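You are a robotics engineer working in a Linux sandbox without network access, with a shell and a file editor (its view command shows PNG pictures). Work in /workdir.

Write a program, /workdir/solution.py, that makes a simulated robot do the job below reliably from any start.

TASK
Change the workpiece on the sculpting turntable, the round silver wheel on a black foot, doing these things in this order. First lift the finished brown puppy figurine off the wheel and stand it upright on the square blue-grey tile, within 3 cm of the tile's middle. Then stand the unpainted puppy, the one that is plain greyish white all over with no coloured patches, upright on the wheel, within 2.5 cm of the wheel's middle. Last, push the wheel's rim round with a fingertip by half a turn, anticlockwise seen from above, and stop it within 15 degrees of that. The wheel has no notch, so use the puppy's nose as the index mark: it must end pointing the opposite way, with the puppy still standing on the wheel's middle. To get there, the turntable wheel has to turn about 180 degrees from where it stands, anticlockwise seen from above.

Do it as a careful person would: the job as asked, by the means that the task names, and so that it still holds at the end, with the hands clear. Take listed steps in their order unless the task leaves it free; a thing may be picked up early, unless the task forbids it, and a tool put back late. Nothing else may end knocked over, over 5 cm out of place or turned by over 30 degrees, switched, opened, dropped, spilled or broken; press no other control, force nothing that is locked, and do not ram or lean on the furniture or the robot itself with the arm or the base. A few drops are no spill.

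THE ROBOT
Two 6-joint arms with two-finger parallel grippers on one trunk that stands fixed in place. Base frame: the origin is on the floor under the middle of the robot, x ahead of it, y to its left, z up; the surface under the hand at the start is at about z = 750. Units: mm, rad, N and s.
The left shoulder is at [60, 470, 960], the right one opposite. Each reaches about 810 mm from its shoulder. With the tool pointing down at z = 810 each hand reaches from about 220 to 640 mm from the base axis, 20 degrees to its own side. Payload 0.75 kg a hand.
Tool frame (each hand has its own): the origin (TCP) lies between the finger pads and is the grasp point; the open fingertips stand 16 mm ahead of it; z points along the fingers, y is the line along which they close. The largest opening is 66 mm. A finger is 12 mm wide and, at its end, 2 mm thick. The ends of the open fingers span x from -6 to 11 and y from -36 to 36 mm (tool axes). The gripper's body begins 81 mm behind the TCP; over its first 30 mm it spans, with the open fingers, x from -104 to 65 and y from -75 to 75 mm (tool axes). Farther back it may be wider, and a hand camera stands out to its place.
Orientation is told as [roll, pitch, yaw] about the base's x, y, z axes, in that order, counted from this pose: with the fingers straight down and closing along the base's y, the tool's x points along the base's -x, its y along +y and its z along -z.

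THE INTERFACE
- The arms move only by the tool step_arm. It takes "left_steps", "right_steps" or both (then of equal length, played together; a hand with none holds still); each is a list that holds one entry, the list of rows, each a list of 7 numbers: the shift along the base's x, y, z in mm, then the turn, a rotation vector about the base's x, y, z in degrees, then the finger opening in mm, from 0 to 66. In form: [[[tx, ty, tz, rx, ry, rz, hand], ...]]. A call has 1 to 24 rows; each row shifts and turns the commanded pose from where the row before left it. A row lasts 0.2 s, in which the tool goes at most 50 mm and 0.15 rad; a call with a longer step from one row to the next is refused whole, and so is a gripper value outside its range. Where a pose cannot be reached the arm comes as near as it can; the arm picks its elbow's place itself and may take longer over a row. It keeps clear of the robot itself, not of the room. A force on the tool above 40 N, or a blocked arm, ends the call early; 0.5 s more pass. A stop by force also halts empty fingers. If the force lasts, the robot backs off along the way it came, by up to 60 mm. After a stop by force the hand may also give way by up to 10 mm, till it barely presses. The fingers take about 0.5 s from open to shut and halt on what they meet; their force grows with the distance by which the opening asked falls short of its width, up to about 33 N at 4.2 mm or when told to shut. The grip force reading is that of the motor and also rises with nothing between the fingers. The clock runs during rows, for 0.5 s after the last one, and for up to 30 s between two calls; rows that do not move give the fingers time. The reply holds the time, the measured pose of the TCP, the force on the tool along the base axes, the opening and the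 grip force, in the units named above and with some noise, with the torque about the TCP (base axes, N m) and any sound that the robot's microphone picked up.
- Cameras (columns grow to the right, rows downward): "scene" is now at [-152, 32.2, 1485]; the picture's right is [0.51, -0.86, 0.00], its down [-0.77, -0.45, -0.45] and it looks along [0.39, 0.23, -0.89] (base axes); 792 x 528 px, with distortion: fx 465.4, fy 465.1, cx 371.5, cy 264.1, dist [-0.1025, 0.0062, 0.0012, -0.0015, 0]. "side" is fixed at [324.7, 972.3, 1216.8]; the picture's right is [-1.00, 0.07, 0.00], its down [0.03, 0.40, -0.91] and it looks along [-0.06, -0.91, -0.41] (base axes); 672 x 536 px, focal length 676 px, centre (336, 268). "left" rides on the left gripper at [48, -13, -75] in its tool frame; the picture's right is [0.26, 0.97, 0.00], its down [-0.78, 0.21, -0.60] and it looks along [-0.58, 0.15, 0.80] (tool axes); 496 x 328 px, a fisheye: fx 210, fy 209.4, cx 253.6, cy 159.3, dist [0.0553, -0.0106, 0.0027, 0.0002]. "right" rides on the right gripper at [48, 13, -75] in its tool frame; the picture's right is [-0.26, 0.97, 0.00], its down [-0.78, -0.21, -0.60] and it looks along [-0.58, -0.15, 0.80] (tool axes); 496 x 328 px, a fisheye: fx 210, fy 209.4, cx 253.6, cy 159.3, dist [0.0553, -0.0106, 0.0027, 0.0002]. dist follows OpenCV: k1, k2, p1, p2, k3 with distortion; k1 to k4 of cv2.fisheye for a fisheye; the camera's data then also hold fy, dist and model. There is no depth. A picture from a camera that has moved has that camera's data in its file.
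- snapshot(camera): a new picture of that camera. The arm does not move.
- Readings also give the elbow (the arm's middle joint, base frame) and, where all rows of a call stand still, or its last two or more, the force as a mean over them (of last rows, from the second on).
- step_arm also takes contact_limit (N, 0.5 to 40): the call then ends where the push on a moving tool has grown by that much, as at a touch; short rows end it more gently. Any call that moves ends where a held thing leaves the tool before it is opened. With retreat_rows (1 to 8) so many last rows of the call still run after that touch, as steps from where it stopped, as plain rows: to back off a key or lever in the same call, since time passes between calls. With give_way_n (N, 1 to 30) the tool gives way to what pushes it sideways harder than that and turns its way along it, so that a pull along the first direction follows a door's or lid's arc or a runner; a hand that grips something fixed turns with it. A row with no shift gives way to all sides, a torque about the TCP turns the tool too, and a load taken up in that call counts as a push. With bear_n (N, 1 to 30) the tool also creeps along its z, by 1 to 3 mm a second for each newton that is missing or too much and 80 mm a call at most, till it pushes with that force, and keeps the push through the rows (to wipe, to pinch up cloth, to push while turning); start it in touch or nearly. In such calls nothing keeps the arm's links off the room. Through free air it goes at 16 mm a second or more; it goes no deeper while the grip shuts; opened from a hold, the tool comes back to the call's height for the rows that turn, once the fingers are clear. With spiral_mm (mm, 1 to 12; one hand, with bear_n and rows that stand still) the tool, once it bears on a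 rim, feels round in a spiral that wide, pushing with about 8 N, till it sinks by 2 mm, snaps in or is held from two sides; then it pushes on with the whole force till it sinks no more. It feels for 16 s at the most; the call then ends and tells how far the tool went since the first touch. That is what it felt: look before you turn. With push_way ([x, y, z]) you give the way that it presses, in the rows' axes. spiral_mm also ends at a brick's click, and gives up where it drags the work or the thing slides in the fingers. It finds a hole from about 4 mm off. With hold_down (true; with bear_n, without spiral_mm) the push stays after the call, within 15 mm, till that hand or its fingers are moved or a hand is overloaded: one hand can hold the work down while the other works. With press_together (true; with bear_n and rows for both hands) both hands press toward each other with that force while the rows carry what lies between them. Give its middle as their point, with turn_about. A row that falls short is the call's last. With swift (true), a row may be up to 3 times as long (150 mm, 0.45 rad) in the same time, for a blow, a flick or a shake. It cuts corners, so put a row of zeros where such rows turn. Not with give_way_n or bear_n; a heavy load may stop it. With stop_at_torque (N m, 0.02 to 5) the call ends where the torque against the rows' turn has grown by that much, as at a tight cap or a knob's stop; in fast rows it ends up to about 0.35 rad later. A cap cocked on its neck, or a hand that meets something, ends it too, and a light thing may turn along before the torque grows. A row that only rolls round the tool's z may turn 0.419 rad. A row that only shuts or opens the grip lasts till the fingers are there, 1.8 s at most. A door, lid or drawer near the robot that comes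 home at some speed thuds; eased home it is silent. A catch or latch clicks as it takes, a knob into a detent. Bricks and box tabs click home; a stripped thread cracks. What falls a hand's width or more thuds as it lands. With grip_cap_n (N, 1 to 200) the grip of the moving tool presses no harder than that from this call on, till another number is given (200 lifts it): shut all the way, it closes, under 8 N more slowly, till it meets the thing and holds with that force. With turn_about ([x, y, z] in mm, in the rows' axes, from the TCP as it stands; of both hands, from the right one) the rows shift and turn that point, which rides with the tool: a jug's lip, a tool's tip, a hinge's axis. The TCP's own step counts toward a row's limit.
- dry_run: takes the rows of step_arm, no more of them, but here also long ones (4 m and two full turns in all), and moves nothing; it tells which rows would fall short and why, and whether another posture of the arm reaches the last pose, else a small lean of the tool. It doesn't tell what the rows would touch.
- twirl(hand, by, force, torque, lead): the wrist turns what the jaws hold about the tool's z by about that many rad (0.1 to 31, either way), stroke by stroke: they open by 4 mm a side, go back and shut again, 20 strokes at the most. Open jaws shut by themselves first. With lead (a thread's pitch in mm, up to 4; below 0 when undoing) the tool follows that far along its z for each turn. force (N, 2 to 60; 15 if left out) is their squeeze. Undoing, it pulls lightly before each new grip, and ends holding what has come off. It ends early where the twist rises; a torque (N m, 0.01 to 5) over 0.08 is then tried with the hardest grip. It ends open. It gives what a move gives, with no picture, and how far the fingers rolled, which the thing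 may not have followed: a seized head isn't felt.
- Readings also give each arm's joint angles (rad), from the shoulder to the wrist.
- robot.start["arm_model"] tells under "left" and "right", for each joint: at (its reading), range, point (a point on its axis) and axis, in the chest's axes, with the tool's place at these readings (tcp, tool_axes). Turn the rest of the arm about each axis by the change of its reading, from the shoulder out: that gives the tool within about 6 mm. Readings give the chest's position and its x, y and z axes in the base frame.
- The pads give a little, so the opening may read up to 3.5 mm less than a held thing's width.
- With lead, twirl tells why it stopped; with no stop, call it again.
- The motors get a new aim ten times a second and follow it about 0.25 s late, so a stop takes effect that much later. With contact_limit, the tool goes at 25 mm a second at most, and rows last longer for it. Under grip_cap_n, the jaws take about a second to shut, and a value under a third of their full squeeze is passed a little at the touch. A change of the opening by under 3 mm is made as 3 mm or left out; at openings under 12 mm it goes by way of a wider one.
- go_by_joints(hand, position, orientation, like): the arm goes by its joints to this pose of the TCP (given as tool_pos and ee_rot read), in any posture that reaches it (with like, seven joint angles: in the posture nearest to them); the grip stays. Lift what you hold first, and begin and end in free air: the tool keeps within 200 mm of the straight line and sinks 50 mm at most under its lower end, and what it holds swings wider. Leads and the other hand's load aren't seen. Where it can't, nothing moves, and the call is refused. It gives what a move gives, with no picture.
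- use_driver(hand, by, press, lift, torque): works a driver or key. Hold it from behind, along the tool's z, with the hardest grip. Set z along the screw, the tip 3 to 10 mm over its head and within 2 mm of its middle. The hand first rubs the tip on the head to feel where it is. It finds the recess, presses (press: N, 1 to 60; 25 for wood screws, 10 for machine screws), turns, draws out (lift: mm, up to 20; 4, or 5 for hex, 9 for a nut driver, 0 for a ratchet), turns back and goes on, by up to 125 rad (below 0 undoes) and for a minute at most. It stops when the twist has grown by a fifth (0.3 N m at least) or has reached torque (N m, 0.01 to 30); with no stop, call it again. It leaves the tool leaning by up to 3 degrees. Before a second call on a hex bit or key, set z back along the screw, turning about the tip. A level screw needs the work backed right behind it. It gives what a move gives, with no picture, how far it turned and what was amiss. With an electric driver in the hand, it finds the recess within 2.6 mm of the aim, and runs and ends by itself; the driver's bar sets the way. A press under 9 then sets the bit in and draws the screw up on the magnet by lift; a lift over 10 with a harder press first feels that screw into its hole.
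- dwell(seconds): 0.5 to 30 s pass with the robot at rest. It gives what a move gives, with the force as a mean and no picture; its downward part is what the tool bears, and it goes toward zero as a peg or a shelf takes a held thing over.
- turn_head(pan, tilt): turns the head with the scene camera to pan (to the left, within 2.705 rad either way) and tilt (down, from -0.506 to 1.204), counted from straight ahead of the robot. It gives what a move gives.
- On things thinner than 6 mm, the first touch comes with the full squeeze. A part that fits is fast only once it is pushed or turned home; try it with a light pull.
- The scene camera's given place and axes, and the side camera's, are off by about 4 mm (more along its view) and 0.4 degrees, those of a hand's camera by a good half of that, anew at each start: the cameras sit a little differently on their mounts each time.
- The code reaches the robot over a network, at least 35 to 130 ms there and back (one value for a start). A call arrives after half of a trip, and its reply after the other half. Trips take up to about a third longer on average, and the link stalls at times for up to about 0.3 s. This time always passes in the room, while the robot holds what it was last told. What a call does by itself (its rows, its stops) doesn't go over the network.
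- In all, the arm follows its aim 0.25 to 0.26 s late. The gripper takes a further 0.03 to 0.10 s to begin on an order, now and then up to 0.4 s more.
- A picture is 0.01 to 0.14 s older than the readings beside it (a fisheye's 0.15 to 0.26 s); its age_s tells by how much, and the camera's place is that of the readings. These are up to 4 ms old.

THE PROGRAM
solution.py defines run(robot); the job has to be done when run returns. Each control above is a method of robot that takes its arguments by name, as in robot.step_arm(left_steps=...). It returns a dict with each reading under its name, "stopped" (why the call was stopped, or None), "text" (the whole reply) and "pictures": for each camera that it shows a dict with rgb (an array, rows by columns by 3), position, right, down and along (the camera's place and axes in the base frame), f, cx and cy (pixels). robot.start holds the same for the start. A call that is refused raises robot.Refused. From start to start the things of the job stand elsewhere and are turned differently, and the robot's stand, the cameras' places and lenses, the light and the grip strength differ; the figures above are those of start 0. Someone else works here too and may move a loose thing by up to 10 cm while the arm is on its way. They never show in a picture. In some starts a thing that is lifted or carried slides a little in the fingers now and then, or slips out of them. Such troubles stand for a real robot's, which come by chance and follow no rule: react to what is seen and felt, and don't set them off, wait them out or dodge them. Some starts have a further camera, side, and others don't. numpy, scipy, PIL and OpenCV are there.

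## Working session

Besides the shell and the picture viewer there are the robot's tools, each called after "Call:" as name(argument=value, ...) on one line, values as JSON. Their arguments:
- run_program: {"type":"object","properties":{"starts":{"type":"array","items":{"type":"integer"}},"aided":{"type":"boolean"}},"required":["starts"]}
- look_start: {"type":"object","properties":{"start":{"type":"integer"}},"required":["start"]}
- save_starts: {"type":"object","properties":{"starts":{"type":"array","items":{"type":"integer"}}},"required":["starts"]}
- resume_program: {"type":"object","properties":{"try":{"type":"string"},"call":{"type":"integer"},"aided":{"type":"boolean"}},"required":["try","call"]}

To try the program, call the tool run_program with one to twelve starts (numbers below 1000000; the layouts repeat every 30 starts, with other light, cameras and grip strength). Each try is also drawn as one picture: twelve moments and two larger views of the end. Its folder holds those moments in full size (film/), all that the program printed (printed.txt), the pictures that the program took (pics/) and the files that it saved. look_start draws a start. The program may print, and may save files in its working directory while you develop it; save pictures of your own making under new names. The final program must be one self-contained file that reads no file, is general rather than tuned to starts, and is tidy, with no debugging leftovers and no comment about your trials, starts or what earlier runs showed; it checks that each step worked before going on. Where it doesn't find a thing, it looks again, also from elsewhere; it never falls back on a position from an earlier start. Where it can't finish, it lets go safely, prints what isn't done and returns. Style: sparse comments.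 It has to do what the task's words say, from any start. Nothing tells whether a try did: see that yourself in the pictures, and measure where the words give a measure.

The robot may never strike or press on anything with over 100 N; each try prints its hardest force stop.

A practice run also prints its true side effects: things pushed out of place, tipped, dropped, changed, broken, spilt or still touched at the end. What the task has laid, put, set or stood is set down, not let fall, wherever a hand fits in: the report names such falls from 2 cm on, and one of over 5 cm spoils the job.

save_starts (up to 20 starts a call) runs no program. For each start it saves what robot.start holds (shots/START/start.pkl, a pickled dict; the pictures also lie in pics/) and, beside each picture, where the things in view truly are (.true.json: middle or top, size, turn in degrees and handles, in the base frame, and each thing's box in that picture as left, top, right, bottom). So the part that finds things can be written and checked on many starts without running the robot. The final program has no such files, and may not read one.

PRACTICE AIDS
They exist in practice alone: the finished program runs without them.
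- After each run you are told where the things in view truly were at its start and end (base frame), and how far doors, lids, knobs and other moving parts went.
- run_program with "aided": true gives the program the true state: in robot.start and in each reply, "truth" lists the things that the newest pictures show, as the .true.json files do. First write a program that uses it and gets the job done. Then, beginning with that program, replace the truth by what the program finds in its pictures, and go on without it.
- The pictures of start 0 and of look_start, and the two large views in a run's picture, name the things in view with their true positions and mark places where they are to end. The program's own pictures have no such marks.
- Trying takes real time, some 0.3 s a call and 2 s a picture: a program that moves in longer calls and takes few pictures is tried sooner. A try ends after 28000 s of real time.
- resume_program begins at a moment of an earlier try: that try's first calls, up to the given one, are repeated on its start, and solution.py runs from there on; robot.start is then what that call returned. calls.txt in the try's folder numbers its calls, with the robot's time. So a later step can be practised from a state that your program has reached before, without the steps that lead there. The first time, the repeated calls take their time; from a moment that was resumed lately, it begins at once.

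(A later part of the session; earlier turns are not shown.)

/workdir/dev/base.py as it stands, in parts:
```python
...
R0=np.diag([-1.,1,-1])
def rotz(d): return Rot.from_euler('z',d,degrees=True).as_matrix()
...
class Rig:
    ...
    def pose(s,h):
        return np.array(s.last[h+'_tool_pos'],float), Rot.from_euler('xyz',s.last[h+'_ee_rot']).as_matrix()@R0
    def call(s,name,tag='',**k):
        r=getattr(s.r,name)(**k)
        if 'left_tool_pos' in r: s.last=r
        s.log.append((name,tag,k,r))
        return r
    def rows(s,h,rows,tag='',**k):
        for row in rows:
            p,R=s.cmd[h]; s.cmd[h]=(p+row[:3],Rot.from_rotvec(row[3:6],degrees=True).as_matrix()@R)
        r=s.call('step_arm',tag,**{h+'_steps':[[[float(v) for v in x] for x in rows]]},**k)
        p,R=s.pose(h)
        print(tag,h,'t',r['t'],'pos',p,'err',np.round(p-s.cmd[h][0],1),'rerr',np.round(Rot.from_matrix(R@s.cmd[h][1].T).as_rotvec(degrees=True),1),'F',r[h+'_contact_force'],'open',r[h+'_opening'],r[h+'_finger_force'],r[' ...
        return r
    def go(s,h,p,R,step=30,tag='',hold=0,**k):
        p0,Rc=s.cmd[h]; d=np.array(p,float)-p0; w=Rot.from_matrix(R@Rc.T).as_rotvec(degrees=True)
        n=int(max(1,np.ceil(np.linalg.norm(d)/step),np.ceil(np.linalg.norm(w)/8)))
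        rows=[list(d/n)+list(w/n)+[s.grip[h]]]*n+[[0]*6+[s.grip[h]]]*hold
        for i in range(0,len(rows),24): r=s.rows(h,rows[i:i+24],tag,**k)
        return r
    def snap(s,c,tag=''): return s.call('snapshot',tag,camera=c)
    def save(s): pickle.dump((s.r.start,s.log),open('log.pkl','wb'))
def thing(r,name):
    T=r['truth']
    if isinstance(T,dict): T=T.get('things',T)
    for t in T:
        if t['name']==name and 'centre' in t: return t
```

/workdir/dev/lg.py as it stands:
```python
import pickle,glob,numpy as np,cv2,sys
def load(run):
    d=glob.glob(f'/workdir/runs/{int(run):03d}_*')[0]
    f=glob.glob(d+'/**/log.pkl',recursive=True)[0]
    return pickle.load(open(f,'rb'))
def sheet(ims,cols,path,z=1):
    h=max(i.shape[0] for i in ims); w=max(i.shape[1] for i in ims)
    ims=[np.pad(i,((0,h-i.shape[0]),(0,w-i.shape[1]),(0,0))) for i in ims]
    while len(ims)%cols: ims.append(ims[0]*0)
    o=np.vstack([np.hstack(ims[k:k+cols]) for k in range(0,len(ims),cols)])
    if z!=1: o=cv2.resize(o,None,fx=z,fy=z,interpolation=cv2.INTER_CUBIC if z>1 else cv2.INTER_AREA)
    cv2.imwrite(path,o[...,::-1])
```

View /workdir/dev/a.png

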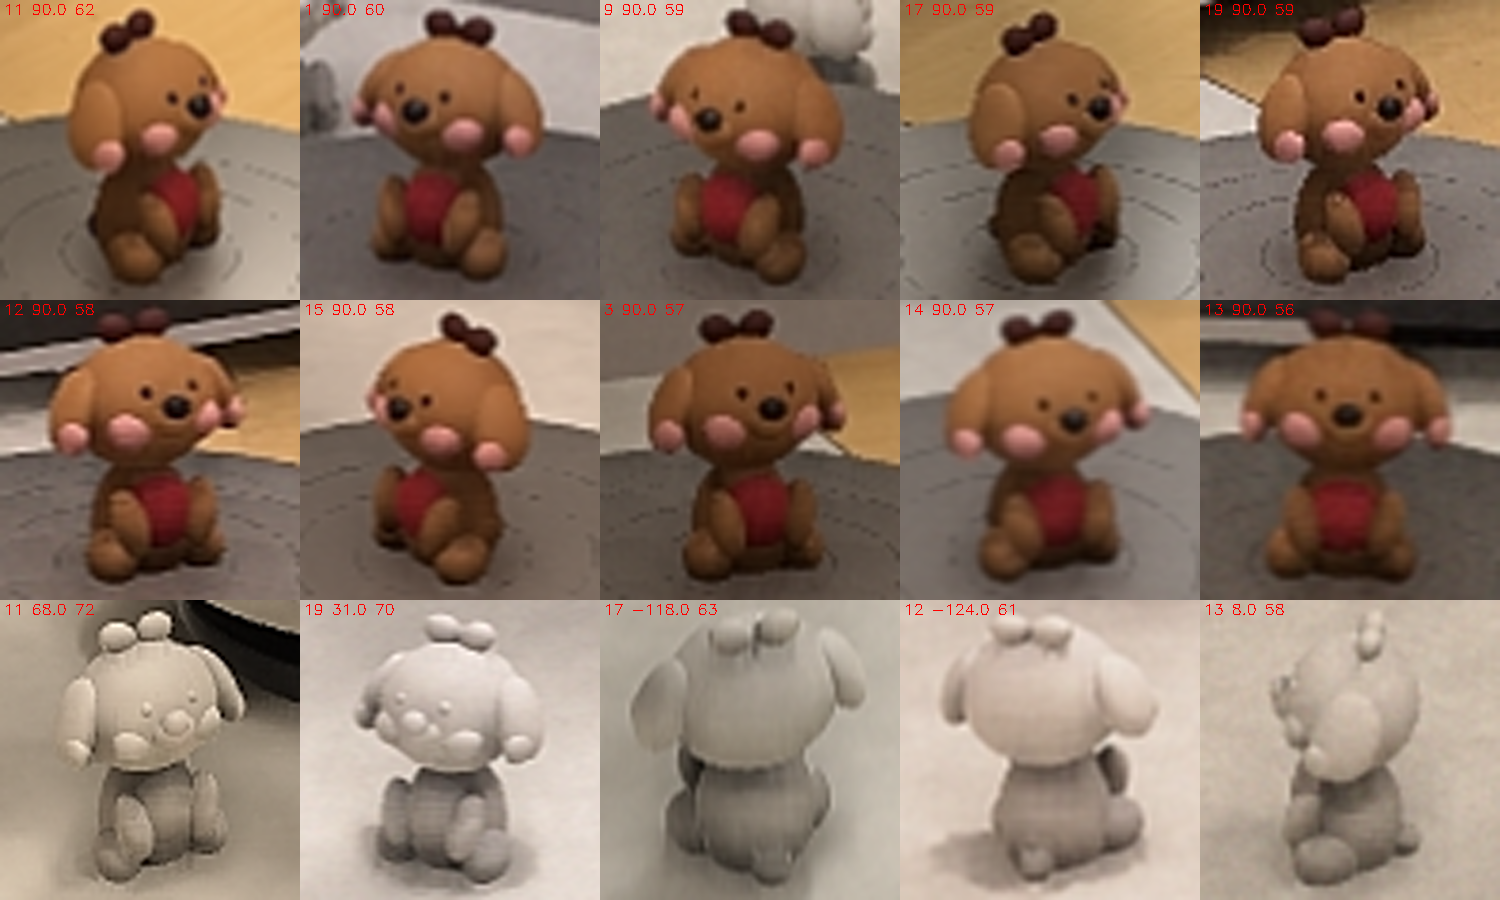

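```bash
cd /workdir/dev; cat > cam.py <<'E'
import numpy as np, cv2
from scipy.spatial.transform import Rotation as Rot
class Cam:
    def __init__(s,p):
        s.rgb=p['rgb']; s.pos=np.array(p['position'],float)
        A=np.array([p['right'],p['down'],p['along']],float).T
        u,_,v=np.linalg.svd(A); s.R=u@v
        s.f=np.array([p['f'],p.get('fy',p['f'])]); s.c=np.array([p['cx'],p['cy']])
        s.fish=p.get('model')=='fisheye'; s.k=np.array(p.get('dist',np.zeros(5)),float)
    def moved(s,w,t):
        import copy; c=copy.copy(s); c.R=Rot.from_rotvec(w).as_matrix()@s.R; c.pos=s.pos+t; return c
    def project(s,P):
        q=(np.asarray(P,float)-s.pos)@s.R; k=s.k
        if s.fish:
            r=np.hypot(q[...,0],q[...,1])+1e-9; t=np.arctan2(r,q[...,2]); t2=t*t
            xy=q[...,:2]*(t*(1+t2*(k[0]+t2*(k[1]+t2*(k[2]+t2*k[3]))))/r)[...,None]
        else:
            x,y=q[...,0]/q[...,2],q[...,1]/q[...,2]; r2=x*x+y*y; g=1+r2*(k[0]+r2*(k[1]+r2*k[4]))
            xy=np.stack([x*g+2*k[2]*x*y+k[3]*(r2+2*x*x),y*g+k[2]*(r2+2*y*y)+2*k[3]*x*y],-1)
        return xy*s.f+s.c
    def rays(s,uv):
        uv=np.asarray(uv,float); d=((uv-s.c)/s.f); k=s.k
        if s.fish:
            r=np.linalg.norm(d,axis=-1)+1e-9; t=r.copy()
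            for _ in range(8):
                t2=t*t; t=r/(1+t2*(k[0]+t2*(k[1]+t2*(k[2]+t2*k[3]))))
            v=np.concatenate([d*(np.sin(t)/r)[...,None],np.cos(t)[...,None]],-1)
        else:
            xy=cv2.undistortPoints(d.reshape(-1,1,2),np.eye(3),k).reshape(d.shape)
            v=np.concatenate([xy,np.ones(d.shape[:-1]+(1,))],-1); v/=np.linalg.norm(v,axis=-1,keepdims=True)
        return v@s.R.T
    def on_plane(s,uv,z):
        v=s.rays(uv); return s.pos+v*((z-s.pos[2])/v[...,2])[...,None]
    def topview(s,c,z,half,res):
        a=np.arange(-half,half+res/2,res); X,Y=np.meshgrid(c[0]+a,c[1]+a,indexing='ij')
        uv=s.project(np.stack([X,Y,X*0+z],-1)).astype(np.float32)
        return cv2.remap(s.rgb,uv[...,0],uv[...,1],cv2.INTER_CUBIC)
E
python3 -c "
from lg import *
from cam import *
st,log=load(2)
ims=[]
for n,t,k,r in log:
  if n=='snapshot' and k['camera'] in('left','scene','side'):
    c=Cam(r['pictures'][k['camera']]); im=c.topview([420,50],791,100,0.5)
    cv2.circle(im,(200,200),150,(0,255,0),1); cv2.circle(im,(200,200),2,(0,255,0),1); ims.append(im)
sheet(ims[:9],3,'a.png')
"
```

```text
(no output)
```

View /workdir/dev/a.png

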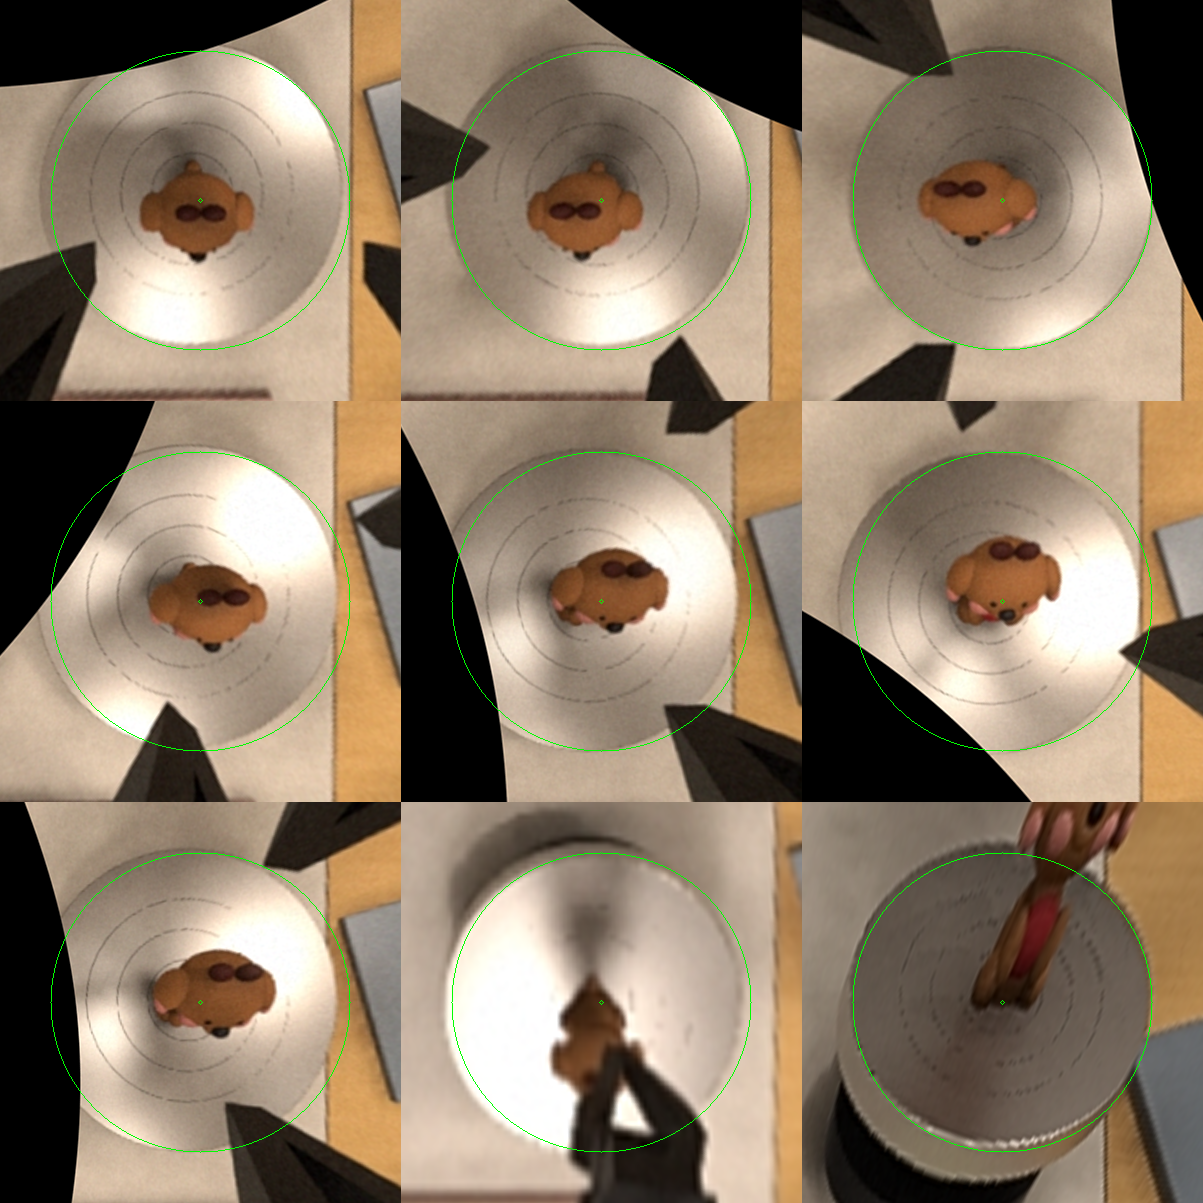

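```bash
cd /workdir; cat dev/base.py > solution.py; cat >> solution.py <<'E'
def tr(g,cam='scene'):
    r=g.snap(cam)
    for t in r['truth']:
        if 'puppy' in t['name'] or 'wheel' in t['name']: print('   ',t['name'],t.get('centre'),t.get('yaw'),t.get('tilt'),t.get('now'),t.get('foot_top_z'))
    return r
def fine(g,h,p,R,n=2,**k):
    p=np.array(p,float)
    g.go(h,p,R,**k)
    for i in range(n):
        e=p-g.pose(h)[0]
        if np.linalg.norm(e)<1: break
        g.go(h,g.cmd[h][0]+e,R,tag='  fix')
def run(robot):
    g=Rig(robot)
    b=np.array(thing(robot.start,'brown puppy figurine')['centre']); w=thing(robot.start,'unpainted puppy figurine'); tile=np.array(thing(robot.start,'grey work tile')['centre'])
    wy=w['yaw']; w=np.array(w['centre']); c=np.array(thing(robot.start,'turntable wheel')['centre'])
    g.call('turn_head',pan=0,tilt=0.95)
    g.go('right',[330,-300,960],R0)
    R=rotz(90)@R0; o=np.array([0,5,0])
    fine(g,'left',b+o+[0,0,70],R)
    fine(g,'left',b+o+[0,0,6],R,step=15)
    g.snap('left');tr(g,'side')
    g.grip['left']=0; g.rows('left',[[0]*7]*4,'shut',grip_cap_n=15)
    g.snap('left');tr(g,'side')
    g.go('left',b+o+[0,0,36],R,step=10)
    g.snap('left');tr(g,'side')
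    fine(g,'left',[tile[0],tile[1],b[2]+36],R)
    g.snap('left');tr(g,'side')
    g.go('left',[tile[0],tile[1],b[2]+6-35+10],R,step=10)
    for i in range(9): g.rows('left',[[0,0,-2,0,0,0,0]],'down')
    g.snap('left');tr(g,'side')
    g.grip['left']=66; g.rows('left',[[0]*6+[45],[0]*6+[66]],'open')
    g.go('left',[tile[0],tile[1],900],R,step=20)
    tr(g,'side')
    g.go('left',[330,300,960],R0)
    yaw=(wy+90)%180-90
    R=rotz(yaw)@R0
    fine(g,'right',w+[0,0,70],R)
    fine(g,'right',w+[0,0,6],R,step=15)
    g.snap('right');tr(g,'side')
    g.grip['right']=0; g.rows('right',[[0]*7]*4,'shut',grip_cap_n=15)
    g.snap('right');tr(g,'side')
    g.go('right',w+[0,0,76],R,step=10)
    fine(g,'right',[c[0],c[1],w[2]+76],R)
    g.snap('right');tr(g,'side')
    g.go('right',[c[0],c[1],w[2]+6+41+15],R,step=10)
    g.rows('right',[[0,0,-2,0,0,0,0]]*12,'down',contact_limit=4)
    g.snap('right');tr(g,'side')
    g.grip['right']=66; g.rows('right',[[0]*6+[45],[0]*6+[66]],'open')
    g.go('right',[c[0],c[1],900],R,step=20)
    g.snap('right');tr(g,'side')
    g.save()
E
```

```text
(no output)
```

Call:
run_program(starts=[3], aided=true)

```text
start 3: the program ran to its end; ended at 61 s after 59 calls; force stops 0; side effects: blank puppy tipped; unpainted puppy figurine was let fall 3 cm into its place; picture: runs/003_start3/film.png
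truly, at the start (base frame, mm): brown puppy figurine middle [418.0, 50.0, 817.0], turned 90.0 degrees; grey work tile middle [408.0, 230.0, 753.0], turned -163.0 degrees; unpainted puppy figurine middle [383.0, -182.0, 776.0], turned -125.0 degrees; sculpting turntable top [420.0, 50.0, 791.0], turned 90.0 degrees; turntable wheel middle [420.0, 50.0, 786.0], turned to 0.0 degrees (shut 0.0, open 360.0); sculpting turntable middle [420.0, 50.0, 765.0], turned 90.0 degrees; clay pebble pot middle [619.0, -84.0, 775.0], turned 130.0 degrees; clay flower pot middle [625.0, -140.0, 775.0], turned 90.0 degrees; clay berry pot middle [613.0, -28.0, 775.0], turned 170.0 degrees; checked drying tray middle [610.0, -40.0, 754.0], turned 90.0 degrees; steel tool cup middle [520.0, 405.0, 795.0], turned 90.0 degrees; pink paint dish middle [695.0, -235.0, 756.0], turned 90.0 degrees; crumpled tissue middle [632.0, 376.0, 760.0]
truly, at the end (base frame, mm): brown puppy figurine middle [405.0, 227.0, 782.0], turned 95.0 degrees; grey work tile middle [408.0, 230.0, 753.0], turned -163.0 degrees; unpainted puppy figurine middle [515.0, -84.0, 765.0], turned -107.0 degrees; sculpting turntable top [420.0, 50.0, 791.0], turned 93.0 degrees; turntable wheel middle [420.0, 50.0, 786.0], turned to 2.8 degrees (shut 0.0, open 360.0); sculpting turntable middle [420.0, 50.0, 765.0], turned 90.0 degrees; clay berry pot middle [613.0, -28.0, 775.0], turned 170.0 degrees; clay pebble pot middle [619.0, -84.0, 775.0], turned 130.0 degrees; checked drying tray middle [610.0, -40.0, 754.0], turned 90.0 degrees; clay flower pot middle [625.0, -140.0, 775.0], turned 90.0 degrees; steel tool cup middle [520.0, 405.0, 795.0], turned 90.0 degrees; pink paint dish middle [695.0, -235.0, 756.0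], turned 90.0 degrees; crumpled tissue middle [632.0, 376.0, 760.0]; peach clay ball middle [612.0, 510.0, 765.0]; white clay disc middle [648.0, 433.0, 754.0]; yellow paint dish middle [695.0, -310.0, 756.0], turned 90.0 degrees
truly, parts that move: turntable wheel turns from 0 (shut) to 360 (open) degrees: 0 at the start, 0 to 2.8 on the way, 2.8 at the end
t 41.7 pos [ 383.5 -182.5  790.1] err [ 0.5 -0.5  8.1] rerr [ 0.8  0.6 -0.2] F [3.0, 2.2, 6.0] open 66.0 0.2 None []
  fix right t 42.5 pos [ 383.3 -182.6  781.5] err [ 0.8 -1.1  7.6] rerr [ 0.7  0.5 -0.2] F [1.2, 0.5, 5.7] open 66.0 0.1 None []
    brown puppy figurine [405.0, 227.0, 782.0] 95.0 0 None [756.0, 807.0]
    unpainted puppy figurine [383.0, -182.0, 776.0] -125.0 0 None [750.0, 801.0]
    turntable wheel [420.0, 50.0, 786.0] None None 0.7 None
shut right t 46.0 pos [ 381.5 -182.9  778.8] err [-1.  -1.4  4.9] rerr [ 0.9  0.7 -0.2] F [-0.7, -1.0, 7.5] open 24.4 14.9 None []
    brown puppy figurine [405.0, 227.0, 782.0] 95.0 0 None [756.0, 807.0]
    unpainted puppy figurine [382.0, -181.0, 776.0] -123.0 1 None [750.0, 802.0]
    turntable wheel [420.0, 50.0, 786.0] None None 0.7 None
 right t 48.5 pos [ 377.6 -186.4  838.8] err [ -5.4  -4.4 -13.2] rerr [-0.5  2.4 -0. ] F [0.0, 0.8, -8.7] open 24.2 14.5 None []
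 right t 50.6 pos [414.5  12.6 852.4] err [ -5.5 -37.4   0.4] rerr [ 0.9  0.7 -0.2] F [-10.7, -15.0, 1.2] open 24.2 14.9 None []
  fix right t 51.5 pos [414.2  12.7 850.3] err [-11.3 -74.7  -1.3] rerr [ 0.7  0.8 -0.2] F [-8.4, -12.1, 1.4] open 24.2 14.7 None []
  fix right t 52.3 pos [413.6  13.2 850.2] err [ -17.7 -111.5   -3.1] rerr [ 0.6  0.9 -0.2] F [-8.6, -11.6, 1.9] open 24.2 14.5 None []
    brown puppy figurine [405.0, 227.0, 782.0] 95.0 0 None [756.0, 807.0]
    unpainted puppy figurine [414.0, 16.0, 847.0] -122.0 1 None [822.0, 873.0]
    turntable wheel [420.0, 50.0, 786.0] None None 0.7 None
 right t 54.8 pos [397.6 -64.5 818.9] err [ -22.4 -114.5  -19.1] rerr [-1.1  2.2 -0.3] F [15.1, 19.8, -5.7] open 24.2 14.3 None []
down right t 57.8 pos [400.6 -62.4 812.1] err [ -19.4 -112.4   -1.9] rerr [ 0.3  1.  -0.2] F [2.1, 3.1, 2.6] open 24.2 14.4 None []
    brown puppy figurine [405.0, 227.0, 782.0] 95.0 0 None [756.0, 807.0]
    unpainted puppy figurine [401.0, -60.0, 810.0] -122.0 2 None [783.0, 836.0]
    turntable wheel [420.0, 50.0, 786.0] None None 2.8 None
open right t 59.3 pos [399.7 -62.1 811. ] err [ -20.3 -112.1   -3. ] rerr [ 0.6  1.1 -0.3] F [-0.9, -0.3, 0.6] open 66.0 0.1 None []
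 right t 60.9 pos [398.8 -63.1 877.8] err [ -21.2 -113.1  -22.2] rerr [-1.1  2.6 -0. ] F [1.8, 1.2, -8.6] open 66.0 0.0 None []
    brown puppy figurine [405.0, 227.0, 782.0] 95.0 0 None [756.0, 807.0]
    unpainted puppy figurine [515.0, -84.0, 765.0] -107.0 96 None [742.0, 788.0]
    turntable wheel [420.0, 50.0, 786.0] None None 2.8 None
```

```bash
cd /workdir; grep -v -e "turntable wheel" runs/003_start3/printed.txt | cut -c1-170 | head -62; cd dev; python3 -c "
from lg import *
st,log=load(3)
ims=[p['rgb'] for n,t,k,r in log if n=='snapshot' for c,p in r['pictures'].items() if c in('left','right')]
sd=[cv2.resize(p['rgb'][130:350,200:530],(496,328)) for n,t,k,r in log if n=='snapshot' for c,p in r['pictures'].items() if c in('side',)]
sheet([ims[0],ims[1],ims[3],sd[0],sd[1],sd[4],ims[4],ims[6],ims[7]],3,'a.png')
for n,t,k,r in log:
  if n=='step_arm' and r['right_tool_pos'][1]>0: print(r['text']);break
"
```

```text
 right t 3.1 pos [ 329.3 -298.9  959.5] err [-0.7  1.1 -0.5] rerr [-0.2  0.7  0. ] F [11.5, 7.6, 1.1] open 66.0 0.0 None []
 left t 6.3 pos [415.7  58.2 887.7] err [-2.3  3.2  0.7] rerr [ 1.5 -0.1 -0.2] F [-16.9, 20.4, -2.3] open 66.0 0.0 None []
  fix left t 7.2 pos [418.6  54.8 886.6] err [-1.7  3.   0.3] rerr [ 1.7 -0.  -0.1] F [-16.4, 21.5, -4.1] open 66.0 0.0 None []
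 left t 8.8 pos [416.5  56.7 827.5] err [-1.5  1.7  4.5] rerr [ 1.4 -0.2  0. ] F [4.0, -4.4, 6.1] open 66.0 0.1 None []
  fix left t 9.7 pos [415.7  57.6 819.2] err [-3.8  4.3  0.7] rerr [ 1.7  0.1 -0.1] F [-9.3, 10.6, 3.3] open 66.0 0.0 None []
  fix left t 10.5 pos [418.4  54.6 821.6] err [-3.4  3.9 -0.7] rerr [ 1.5 -0.1  0. ] F [-15.8, 20.1, 0.8] open 66.0 0.1 None []
    brown puppy figurine [418.0, 50.0, 817.0] 90.0 0 None [791.0, 842.0]
    unpainted puppy figurine [383.0, -182.0, 776.0] -125.0 0 None [750.0, 801.0]
shut left t 14.6 pos [418.5  53.7 821.6] err [-3.3  3.  -0.7] rerr [1.6 0.1 0. ] F [-9.9, 11.3, 1.3] open 24.0 15.0 None []
    brown puppy figurine [419.0, 49.0, 818.0] 95.0 4 None [791.0, 845.0]
    unpainted puppy figurine [383.0, -182.0, 776.0] -125.0 0 None [750.0, 801.0]
 left t 16.3 pos [414.6  58.4 833. ] err [ -3.4   3.4 -20. ] rerr [2.6 0.9 0. ] F [18.1, -19.6, -4.3] open 24.0 15.2 None []
    brown puppy figurine [415.0, 54.0, 829.0] 95.0 5 None [802.0, 856.0]
    unpainted puppy figurine [383.0, -182.0, 776.0] -125.0 0 None [750.0, 801.0]
 left t 18.4 pos [402.  229.5 844.1] err [-6.  -0.5 -8.9] rerr [2.1 1.2 0.1] F [13.0, -11.0, -2.8] open 24.0 15.1 None []
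  fix left t 19.2 pos [404.9 233.2 848.5] err [ -9.1   2.7 -13.4] rerr [2.3 1.5 0. ] F [-2.1, 0.9, -9.0] open 24.0 14.5 None []
  fix left t 20.0 pos [409.1 230.6 855.3] err [ -8.    3.3 -11.1] rerr [ 2.1  1.3 -0. ] F [-3.8, 2.4, -8.0] open 24.0 14.7 None []
    brown puppy figurine [409.0, 226.0, 852.0] 95.0 5 None [825.0, 879.0]
    unpainted puppy figurine [383.0, -182.0, 776.0] -125.0 0 None [750.0, 801.0]
 left t 22.3 pos [406.6 231.8 803.6] err [-1.4  1.8  5.6] rerr [ 0.9 -0.4  0.1] F [3.8, -2.0, 5.6] open 24.0 15.1 None []
down left t 23.2 pos [406.3 232.  801.5] err [-1.7  2.   5.5] rerr [ 1.  -0.3  0.1] F [0.5, 0.5, 5.6] open 24.0 15.0 None []
down left t 24.0 pos [406.  232.1 799.5] err [-2.   2.1  5.5] rerr [ 1.  -0.3  0.1] F [-1.1, 0.6, 5.3] open 24.0 15.3 None []
down left t 24.8 pos [406.5 232.1 797.4] err [-1.5  2.1  5.4] rerr [ 1.  -0.3  0.1] F [0.2, -0.4, 5.3] open 24.0 15.1 None []
down left t 25.7 pos [406.4 232.2 795.5] err [-1.6  2.2  5.5] rerr [ 1.  -0.3  0. ] F [0.5, 0.3, 5.5] open 24.0 15.3 None []
down left t 26.5 pos [406.6 232.  795. ] err [-1.4  2.   7. ] rerr [ 0.9 -0.4  0. ] F [3.5, -1.7, 4.8] open 24.0 14.8 None []
down left t 27.3 pos [406.5 231.9 792.5] err [-1.5  1.9  6.5] rerr [ 0.9 -0.4  0. ] F [2.8, -1.2, 6.1] open 24.0 14.7 None []
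down left t 28.2 pos [406.8 231.5 790. ] err [-1.2  1.5  6. ] rerr [ 0.9 -0.4  0. ] F [3.2, -1.7, 5.8] open 24.0 14.5 None []
down left t 29.0 pos [406.7 231.6 788.3] err [-1.3  1.6  6.3] rerr [ 0.9 -0.4  0. ] F [3.0, -2.1, 5.1] open 24.0 14.8 None []
down left t 29.8 pos [406.6 231.8 785.6] err [-1.4  1.8  5.6] rerr [ 1.  -0.4  0. ] F [1.9, -0.2, 7.7] open 24.0 15.1 None []
    brown puppy figurine [407.0, 227.0, 782.0] 95.0 4 None [756.0, 809.0]
    unpainted puppy figurine [383.0, -182.0, 776.0] -125.0 0 None [750.0, 801.0]
open left t 32.2 pos [406.9 232.  785.7] err [-1.1  2.   5.7] rerr [ 1.1 -0.5  0.2] F [-2.4, 2.6, -0.6] open 66.0 0.1 None []
 left t 34.2 pos [402.5 235.1 886.5] err [ -5.5   5.1 -13.5] rerr [ 2.5  1.4 -0.2] F [-1.8, 0.7, -9.5] open 66.0 0.0 None []
    brown puppy figurine [405.0, 227.0, 782.0] 95.0 0 None [756.0, 807.0]
    unpainted puppy figurine [383.0, -182.0, 776.0] -125.0 0 None [750.0, 801.0]
 left t 37.4 pos [330.1 298.8 957.9] err [ 0.1 -1.2 -2.1] rerr [-0.1  0.1  0.4] F [11.1, -9.0, -0.8] open 66.0 0.0 None []
 right t 39.4 pos [ 380.6 -185.9  850.6] err [-2.4 -3.9  4.6] rerr [ 0.5  1.2 -0.6] F [-9.8, -8.0, 2.5] open 66.0 0.0 None []
  fix right t 40.2 pos [ 382.9 -182.6  845.8] err [-2.5 -4.5  4.4] rerr [ 0.4  1.2 -0.1] F [-9.4, -9.3, 2.8] open 66.0 0.1 None []
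 right t 41.7 pos [ 383.5 -182.5  790.1] err [ 0.5 -0.5  8.1] rerr [ 0.8  0.6 -0.2] F [3.0, 2.2, 6.0] open 66.0 0.2 None []
  fix right t 42.5 pos [ 383.3 -182.6  781.5] err [ 0.8 -1.1  7.6] rerr [ 0.7  0.5 -0.2] F [1.2, 0.5, 5.7] open 66.0 0.1 None []
    brown puppy figurine [405.0, 227.0, 782.0] 95.0 0 None [756.0, 807.0]
    unpainted puppy figurine [383.0, -182.0, 776.0] -125.0 0 None [750.0, 801.0]
shut right t 46.0 pos [ 381.5 -182.9  778.8] err [-1.  -1.4  4.9] rerr [ 0.9  0.7 -0.2] F [-0.7, -1.0, 7.5] open 24.4 14.9 None []
    brown puppy figurine [405.0, 227.0, 782.0] 95.0 0 None [756.0, 807.0]
    unpainted puppy figurine [382.0, -181.0, 776.0] -123.0 1 None [750.0, 802.0]
 right t 48.5 pos [ 377.6 -186.4  838.8] err [ -5.4  -4.4 -13.2] rerr [-0.5  2.4 -0. ] F [0.0, 0.8, -8.7] open 24.2 14.5 None []
 right t 50.6 pos [414.5  12.6 852.4] err [ -5.5 -37.4   0.4] rerr [ 0.9  0.7 -0.2] F [-10.7, -15.0, 1.2] open 24.2 14.9 None []
  fix right t 51.5 pos [414.2  12.7 850.3] err [-11.3 -74.7  -1.3] rerr [ 0.7  0.8 -0.2] F [-8.4, -12.1, 1.4] open 24.2 14.7 None []
  fix right t 52.3 pos [413.6  13.2 850.2] err [ -17.7 -111.5   -3.1] rerr [ 0.6  0.9 -0.2] F [-8.6, -11.6, 1.9] open 24.2 14.5 None []
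    brown puppy figurine [405.0, 227.0, 782.0] 95.0 0 None [756.0, 807.0]
    unpainted puppy figurine [414.0, 16.0, 847.0] -122.0 1 None [822.0, 873.0]
 right t 54.8 pos [397.6 -64.5 818.9] err [ -22.4 -114.5  -19.1] rerr [-1.1  2.2 -0.3] F [15.1, 19.8, -5.7] open 24.2 14.3 None []
down right t 57.8 pos [400.6 -62.4 812.1] err [ -19.4 -112.4   -1.9] rerr [ 0.3  1.  -0.2] F [2.1, 3.1, 2.6] open 24.2 14.4 None []
    brown puppy figurine [405.0, 227.0, 782.0] 95.0 0 None [756.0, 807.0]
    unpainted puppy figurine [401.0, -60.0, 810.0] -122.0 2 None [783.0, 836.0]
open right t 59.3 pos [399.7 -62.1 811. ] err [ -20.3 -112.1   -3. ] rerr [ 0.6  1.1 -0.3] F [-0.9, -0.3, 0.6] open 66.0 0.1 None []
 right t 60.9 pos [398.8 -63.1 877.8] err [ -21.2 -113.1  -22.2] rerr [-1.1  2.6 -0. ] F [1.8, 1.2, -8.6] open 66.0 0.0 None []
    brown puppy figurine [405.0, 227.0, 782.0] 95.0 0 None [756.0, 807.0]
    unpainted puppy figurine [515.0, -84.0, 765.0] -107.0 96 None [742.0, 788.0]
t: 50.6
left_tool_pos: [328.0, 300.7, 958.2]
left_ee_rot: [0.002, 0.005, 0.0]
left_contact_force: [5.7, -3.3, -1.8]
left_ft_torque: [-0.14, -0.15, 0.08]
left_opening: 66.0
left_finger_force: 0.2
left_joint angles: [0.564, -0.073, 0.0, 2.004, 0.002, 1.218, 0.562]
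left_elbow: [92.0, 449.8, 1264.1]
right_tool_pos: [414.5, 12.6, 852.4]
right_ee_rot: [0.019, -0.005, 0.956]
right_contact_force: [-10.7, -15.0, 1.2]
right_ft_torque: [0.37, -0.14, -0.01]
right_opening: 24.2
right_finger_force: 14.9
right_joint angles: [0.93, 1.168, 0.0, 0.304, 0.019, 1.665, -0.024]
right_elbow: [239.1, -230.0, 1023.0]
right hand out of reach, approached as far as the arm can: row 7 (row 7: joint 2 at its end (1 is at the shoulder); short by 7.0 mm and 0.0 rad)
right joints allow a turn about the tool's z of: [2.967, -2.967]
chest position: [-0.1, -0.0, 960.1]
chest axes: [[1.0, 0.0, 0.0], [0.0, 1.0, 0.0], [0.0, 0.0, 1.0]]
head pan, tilt: [0.0, 0.948]
```

View /workdir/dev/a.png

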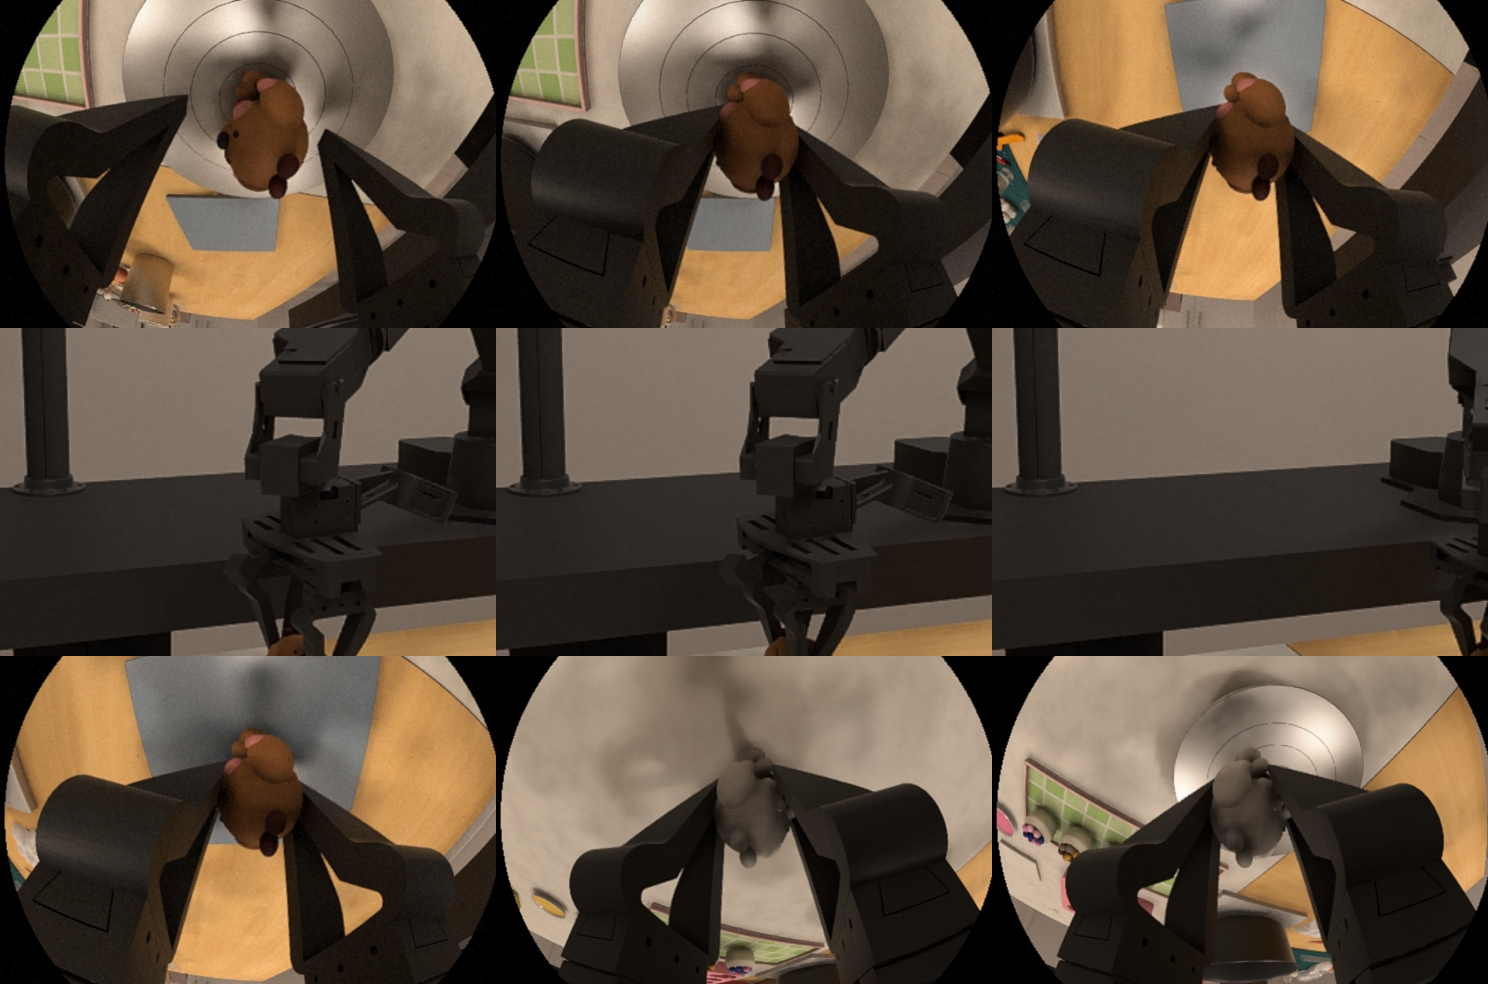

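```bash
cd /workdir/dev; cat > kin.py <<'E'
import numpy as np, cv2
from scipy.spatial.transform import Rotation as Rot
R0=np.diag([-1.,1,-1])
def rv(w): return cv2.Rodrigues(np.asarray(w,float))[0]
class Kin:
    def __init__(s,start,h):
        m=start['arm_model'][h]; u=[0,1,3,4,5,6]; s.u=u
        ch=np.array(start['chest position'])
        s.at=np.array(m['at'])[u]; s.rng=np.array(m['range'])[u]; s.pt=np.array(m['point'])[u]+ch; s.ax=np.array(m['axis'])[u]
        s.ax/=np.linalg.norm(s.ax,axis=1)[:,None]
        s.tcp=np.array(m['tcp'])+ch; s.R=Rot.from_matrix(np.array(m['tool_axes']).T).as_matrix()
    def fk(s,q):
        R=np.eye(3); t=np.zeros(3); A=[];P=[]
        for a,p,d in zip(s.ax,s.pt,q-s.at):
            A.append(R@a); P.append(R@p+t); Q=rv(a*d); t=t+R@(p-Q@p); R=R@Q
        p=R@s.tcp+t; A=np.array(A);P=np.array(P)
        return p,R@s.R,np.vstack([np.cross(A,p-P).T,200*A.T])
    def ik(s,p,R,q):
        q=np.array(q,float)
        for i in range(30):
            p1,R1,J=s.fk(q); e=np.r_[p-p1,200*Rot.from_matrix(R@R1.T).as_rotvec()]
            if np.abs(e).max()<0.02: return q
            d=np.linalg.solve(J.T@J+25*np.eye(6),J.T@e); q+=d*min(1,0.5/np.abs(d).max())
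        return None
E
python3 -c "
from lg import *
from kin import *
np.set_printoptions(precision=2,suppress=True,linewidth=200)
for run in (2,3):
  st,log=load(run)
  for h in ('left','right'):
    K=Kin(st,h); p=np.array(st[h+'_tool_pos']); R=Rot.from_euler('xyz',st[h+'_ee_rot']).as_matrix()@R0
    qp=np.array(st[h+'_joint angles'])[K.u]; qcp=qp
    print(run,h)
    for n,t,k,r in log:
      if h+'_steps' not in k: continue
      for row in k[h+'_steps'][0]: p=p+row[:3]; R=rv(np.radians(row[3:6]))@R
      if 'out of reach' in r['text']: break
      q=np.array(r[h+'_joint angles'])[K.u]; qc=K.ik(p,R,q)
      print(t[:5].ljust(5),'fkerr',K.fk(q)[0]-r[h+'_tool_pos'],'dqc',np.degrees(qc-qcp),'lag',np.degrees(qc-q)); qp=q;qcp=qc
"
```

```text
2 left
b0    fkerr [ 0.37  0.22 -0.27] dqc [  9.84  40.73 -30.03   0.04 -11.27   9.78] lag [ 0.04  0.79 -1.84 -0.13  0.88 -0.13]
b-45  fkerr [ 0.07  0.42 -0.17] dqc [  0.01  -0.     0.    -0.03   0.01 -44.98] lag [ 0.05  0.79 -1.84 -0.51  0.78 -0.19]
b-90  fkerr [ 0.19  0.37 -0.59] dqc [  0.01  -0.03   0.06  -0.03  -0.04 -44.99] lag [ 0.18  0.07 -0.41 -0.83 -0.57  0.14]
b45   fkerr [-0.33  0.26 -0.05] dqc [ -0.04   0.    -0.01   0.08  -0.04 134.96] lag [-0.14  0.08 -1.51  0.62  0.42  0.05]
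b90   fkerr [-0.03 -0.27  0.05] dqc [-0.   -0.04  0.08 -0.02 -0.07 45.  ] lag [-0.37 -0.37  0.58  1.12 -1.48 -0.09]
2 right
      fkerr [-0.39 -0.15 -0.16] dqc [-19.6  -20.8   32.52   0.14 -12.21 -19.55] lag [-0.18 -0.35  0.38 -0.26 -0.81 -0.18]
      fkerr [ 0.03 -0.16  0.03] dqc [-0.  0. -0.  0. -0. -0.] lag [ 0.1  -0.23  0.21 -0.26 -0.69  0.1 ]
      fkerr [ 0.13 -0.06  0.03] dqc [0. 0. 0. 0. 0. 0.] lag [ 0.1  -0.23  0.21 -0.26 -0.69  0.1 ]
w0    fkerr [-0.13 -0.05  0.24] dqc [  9.52  28.   -17.23   0.01 -10.78   9.52] lag [ 0.12  1.29 -1.15 -0.25  0.11  0.17]
w45   fkerr [-0.25 -0.15 -0.2 ] dqc [  0.    -0.01   0.01  -0.04   0.01 -44.98] lag [ 0.29  0.94 -0.63 -0.98 -0.29  0.68]
w90   fkerr [0.13 0.14 0.08] dqc [ -0.    -0.01   0.01  -0.04  -0.02 -44.98] lag [ 0.52  0.13  0.82 -1.42 -2.03  1.08]
w-45  fkerr [-0.36  0.26  0.4 ] dqc [ -0.01   0.01  -0.02   0.09  -0.02 134.94] lag [-0.29  0.14 -0.41  0.74  0.07 -0.29]
w-90  fkerr [-0.27  0.08  0.22] dqc [-0.   -0.    0.01 -0.01 -0.03 45.  ] lag [-0.58  0.14  0.17  1.41 -1.17 -0.89]
3 left
      fkerr [-0.53 -0.18 -0.32] dqc [  9.49  39.99 -26.73   0.03 -13.89  99.43] lag [-0.43  0.05 -0.03  1.12 -1.17 -0.38]
  fix fkerr [-0.48 -0.24  0.34] dqc [ 0.04  1.1  -1.91 -0.    0.81  0.04] lag [-0.39 -0.22  0.52  1.12 -1.57 -0.4 ]
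      fkerr [-0.3  -0.08  0.28] dqc [-0.04  2.8   7.14  0.   -9.94 -0.04] lag [-0.43  0.17  0.62  1.12 -1.71 -0.67]
  fix fkerr [-0.16 -0.22  0.88] dqc [-0.    0.89 -0.81  0.   -0.08 -0.  ] lag [-0.43  0.38 -0.43  1.12 -1.27 -0.67]
  fix fkerr [-0.2  -0.33 -0.15] dqc [-0.    0.55 -1.83 -0.    1.27 -0.  ] lag [-0.43  0.24 -0.65  1.12 -0.69 -0.68]
shut  fkerr [-0.42  0.13 -0.59] dqc [ 0.  0. -0. -0.  0.  0.] lag [-0.43 -0.1  -0.07  1.01 -1.2  -0.79]
      fkerr [-0.13 -0.27  0.57] dqc [ 0.01 -3.55  0.68 -0.    2.87  0.01] lag [-0.43 -2.33  0.55  1.01 -0.74 -0.78]
      fkerr [-0.46  0.    0.12] dqc [-14.63 -23.42  41.91   0.01 -18.48 -14.65] lag [-1.02 -1.35  0.23  1.14 -1.12 -1.74]
  fix fkerr [-0.52 -0.53  0.06] dqc [-0.51 -0.13 -1.78 -0.    1.91 -0.51] lag [-0.96 -1.3  -0.86  1.14 -0.41 -1.5 ]
  fix fkerr [-0.3   0.05 -0.42] dqc [ 0.12  0.28 -1.46 -0.    1.18  0.12] lag [-0.72 -1.02 -0.9   1.14 -0.43 -1.38]
      fkerr [-0.69 -0.29 -0.05] dqc [  0.39   6.02   5.48   0.01 -11.5    0.38] lag [-0.45  0.93 -0.34  1.26 -0.82 -1.35]
down  fkerr [-0.42 -0.48  0.37] dqc [ 0.    0.25  0.05  0.   -0.29 -0.  ] lag [-0.45  0.95 -0.3   1.26 -0.94 -1.35]
down  fkerr [-0.45 -0.37  0.04] dqc [ 0.    0.25  0.04  0.   -0.29 -0.  ] lag [-0.45  0.91 -0.31  1.26 -1.   -1.35]
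down  fkerr [-0.3  -0.48  0.03] dqc [-0.    0.25  0.04  0.   -0.29 -0.  ] lag [-0.45  0.88 -0.27  1.37 -0.89 -1.35]
down  fkerr [-0.39 -0.46 -0.17] dqc [ 0.    0.25  0.04  0.   -0.29 -0.  ] lag [-0.45  0.84 -0.23  1.37 -1.01 -1.35]
down  fkerr [-0.6  -0.27 -0.12] dqc [ 0.    0.25  0.04  0.   -0.29 -0.  ] lag [-0.45  1.09 -0.31  1.37 -1.07 -1.35]
down  fkerr [-0.18 -0.41 -0.15] dqc [-0.    0.25  0.03  0.   -0.29 -0.  ] lag [-0.45  1.   -0.28  1.37 -0.95 -1.35]
down  fkerr [-0.04 -0.35  0.24] dqc [-0.    0.26  0.03  0.   -0.29 -0.  ] lag [-0.45  0.97 -0.25  1.37 -0.84 -1.35]
down  fkerr [-0.21 -0.28  0.23] dqc [ 0.    0.26  0.03  0.   -0.28 -0.  ] lag [-0.45  1.06 -0.33  1.37 -0.84 -1.35]
down  fkerr [-0.47 -0.24  0.41] dqc [ 0.    0.26  0.03  0.   -0.28 -0.  ] lag [-0.45  0.97 -0.31  1.37 -0.95 -1.41]
open  fkerr [-0.52 -0.08  0.31] dqc [ 0. -0.  0. -0. -0.  0.] lag [-0.45  0.97 -0.31  1.54 -0.95 -1.75]
      fkerr [-0.56 -0.41 -0.29] dqc [ -0.   -12.69  -5.97  -0.01  18.66   0.02] lag [-0.56 -1.41 -0.78  1.42 -0.45 -0.99]
      fkerr [ 0.02 -0.08  0.31] dqc [ -2.38 -22.42  17.74  -0.02   4.75 -92.37] lag [-0.13 -0.22 -0.11 -0.09  0.4  -0.48]
3 right
      fkerr [-0.28 -0.32  0.11] dqc [-19.61 -20.8   32.52   0.14 -12.21 -19.55] lag [-0.12 -0.41  0.38 -0.15 -0.69 -0.07]
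      fkerr [0.05 0.38 0.28] dqc [  9.53  28.98 -16.65  -0.04 -12.33 -45.46] lag [ 0.69  0.84 -0.34 -1.39 -1.04  0.89]
  fix fkerr [-0.3  -0.19 -0.45] dqc [ 0.17  1.16 -0.96  0.   -0.2   0.17] lag [ 0.69  0.8  -0.5  -1.22 -1.08  1.23]
      fkerr [-0.03 -0.07 -0.08] dqc [-0.17  6.12  3.1  -0.   -9.22 -0.17] lag [ 0.52  1.02  0.08 -1.22 -1.07  1.06]
  fix fkerr [-0.06 -0.25  0.05] dqc [ 0.09  1.02  0.1  -0.   -1.12  0.09] lag [ 0.61  1.06 -0.1  -1.22 -0.87  1.27]
shut  fkerr [ 0.08 -0.06 -0.06] dqc [ 0.  0. -0. -0.  0.  0.] lag [ 0.61  0.83 -0.39 -1.62 -0.47  1.5 ]
      fkerr [-0.09  0.29 -0.24] dqc [-0.09 -8.9  -2.58  0.   11.48 -0.1 ] lag [ 0.52 -1.48 -0.56 -1.5  -0.11  1.4 ]
```

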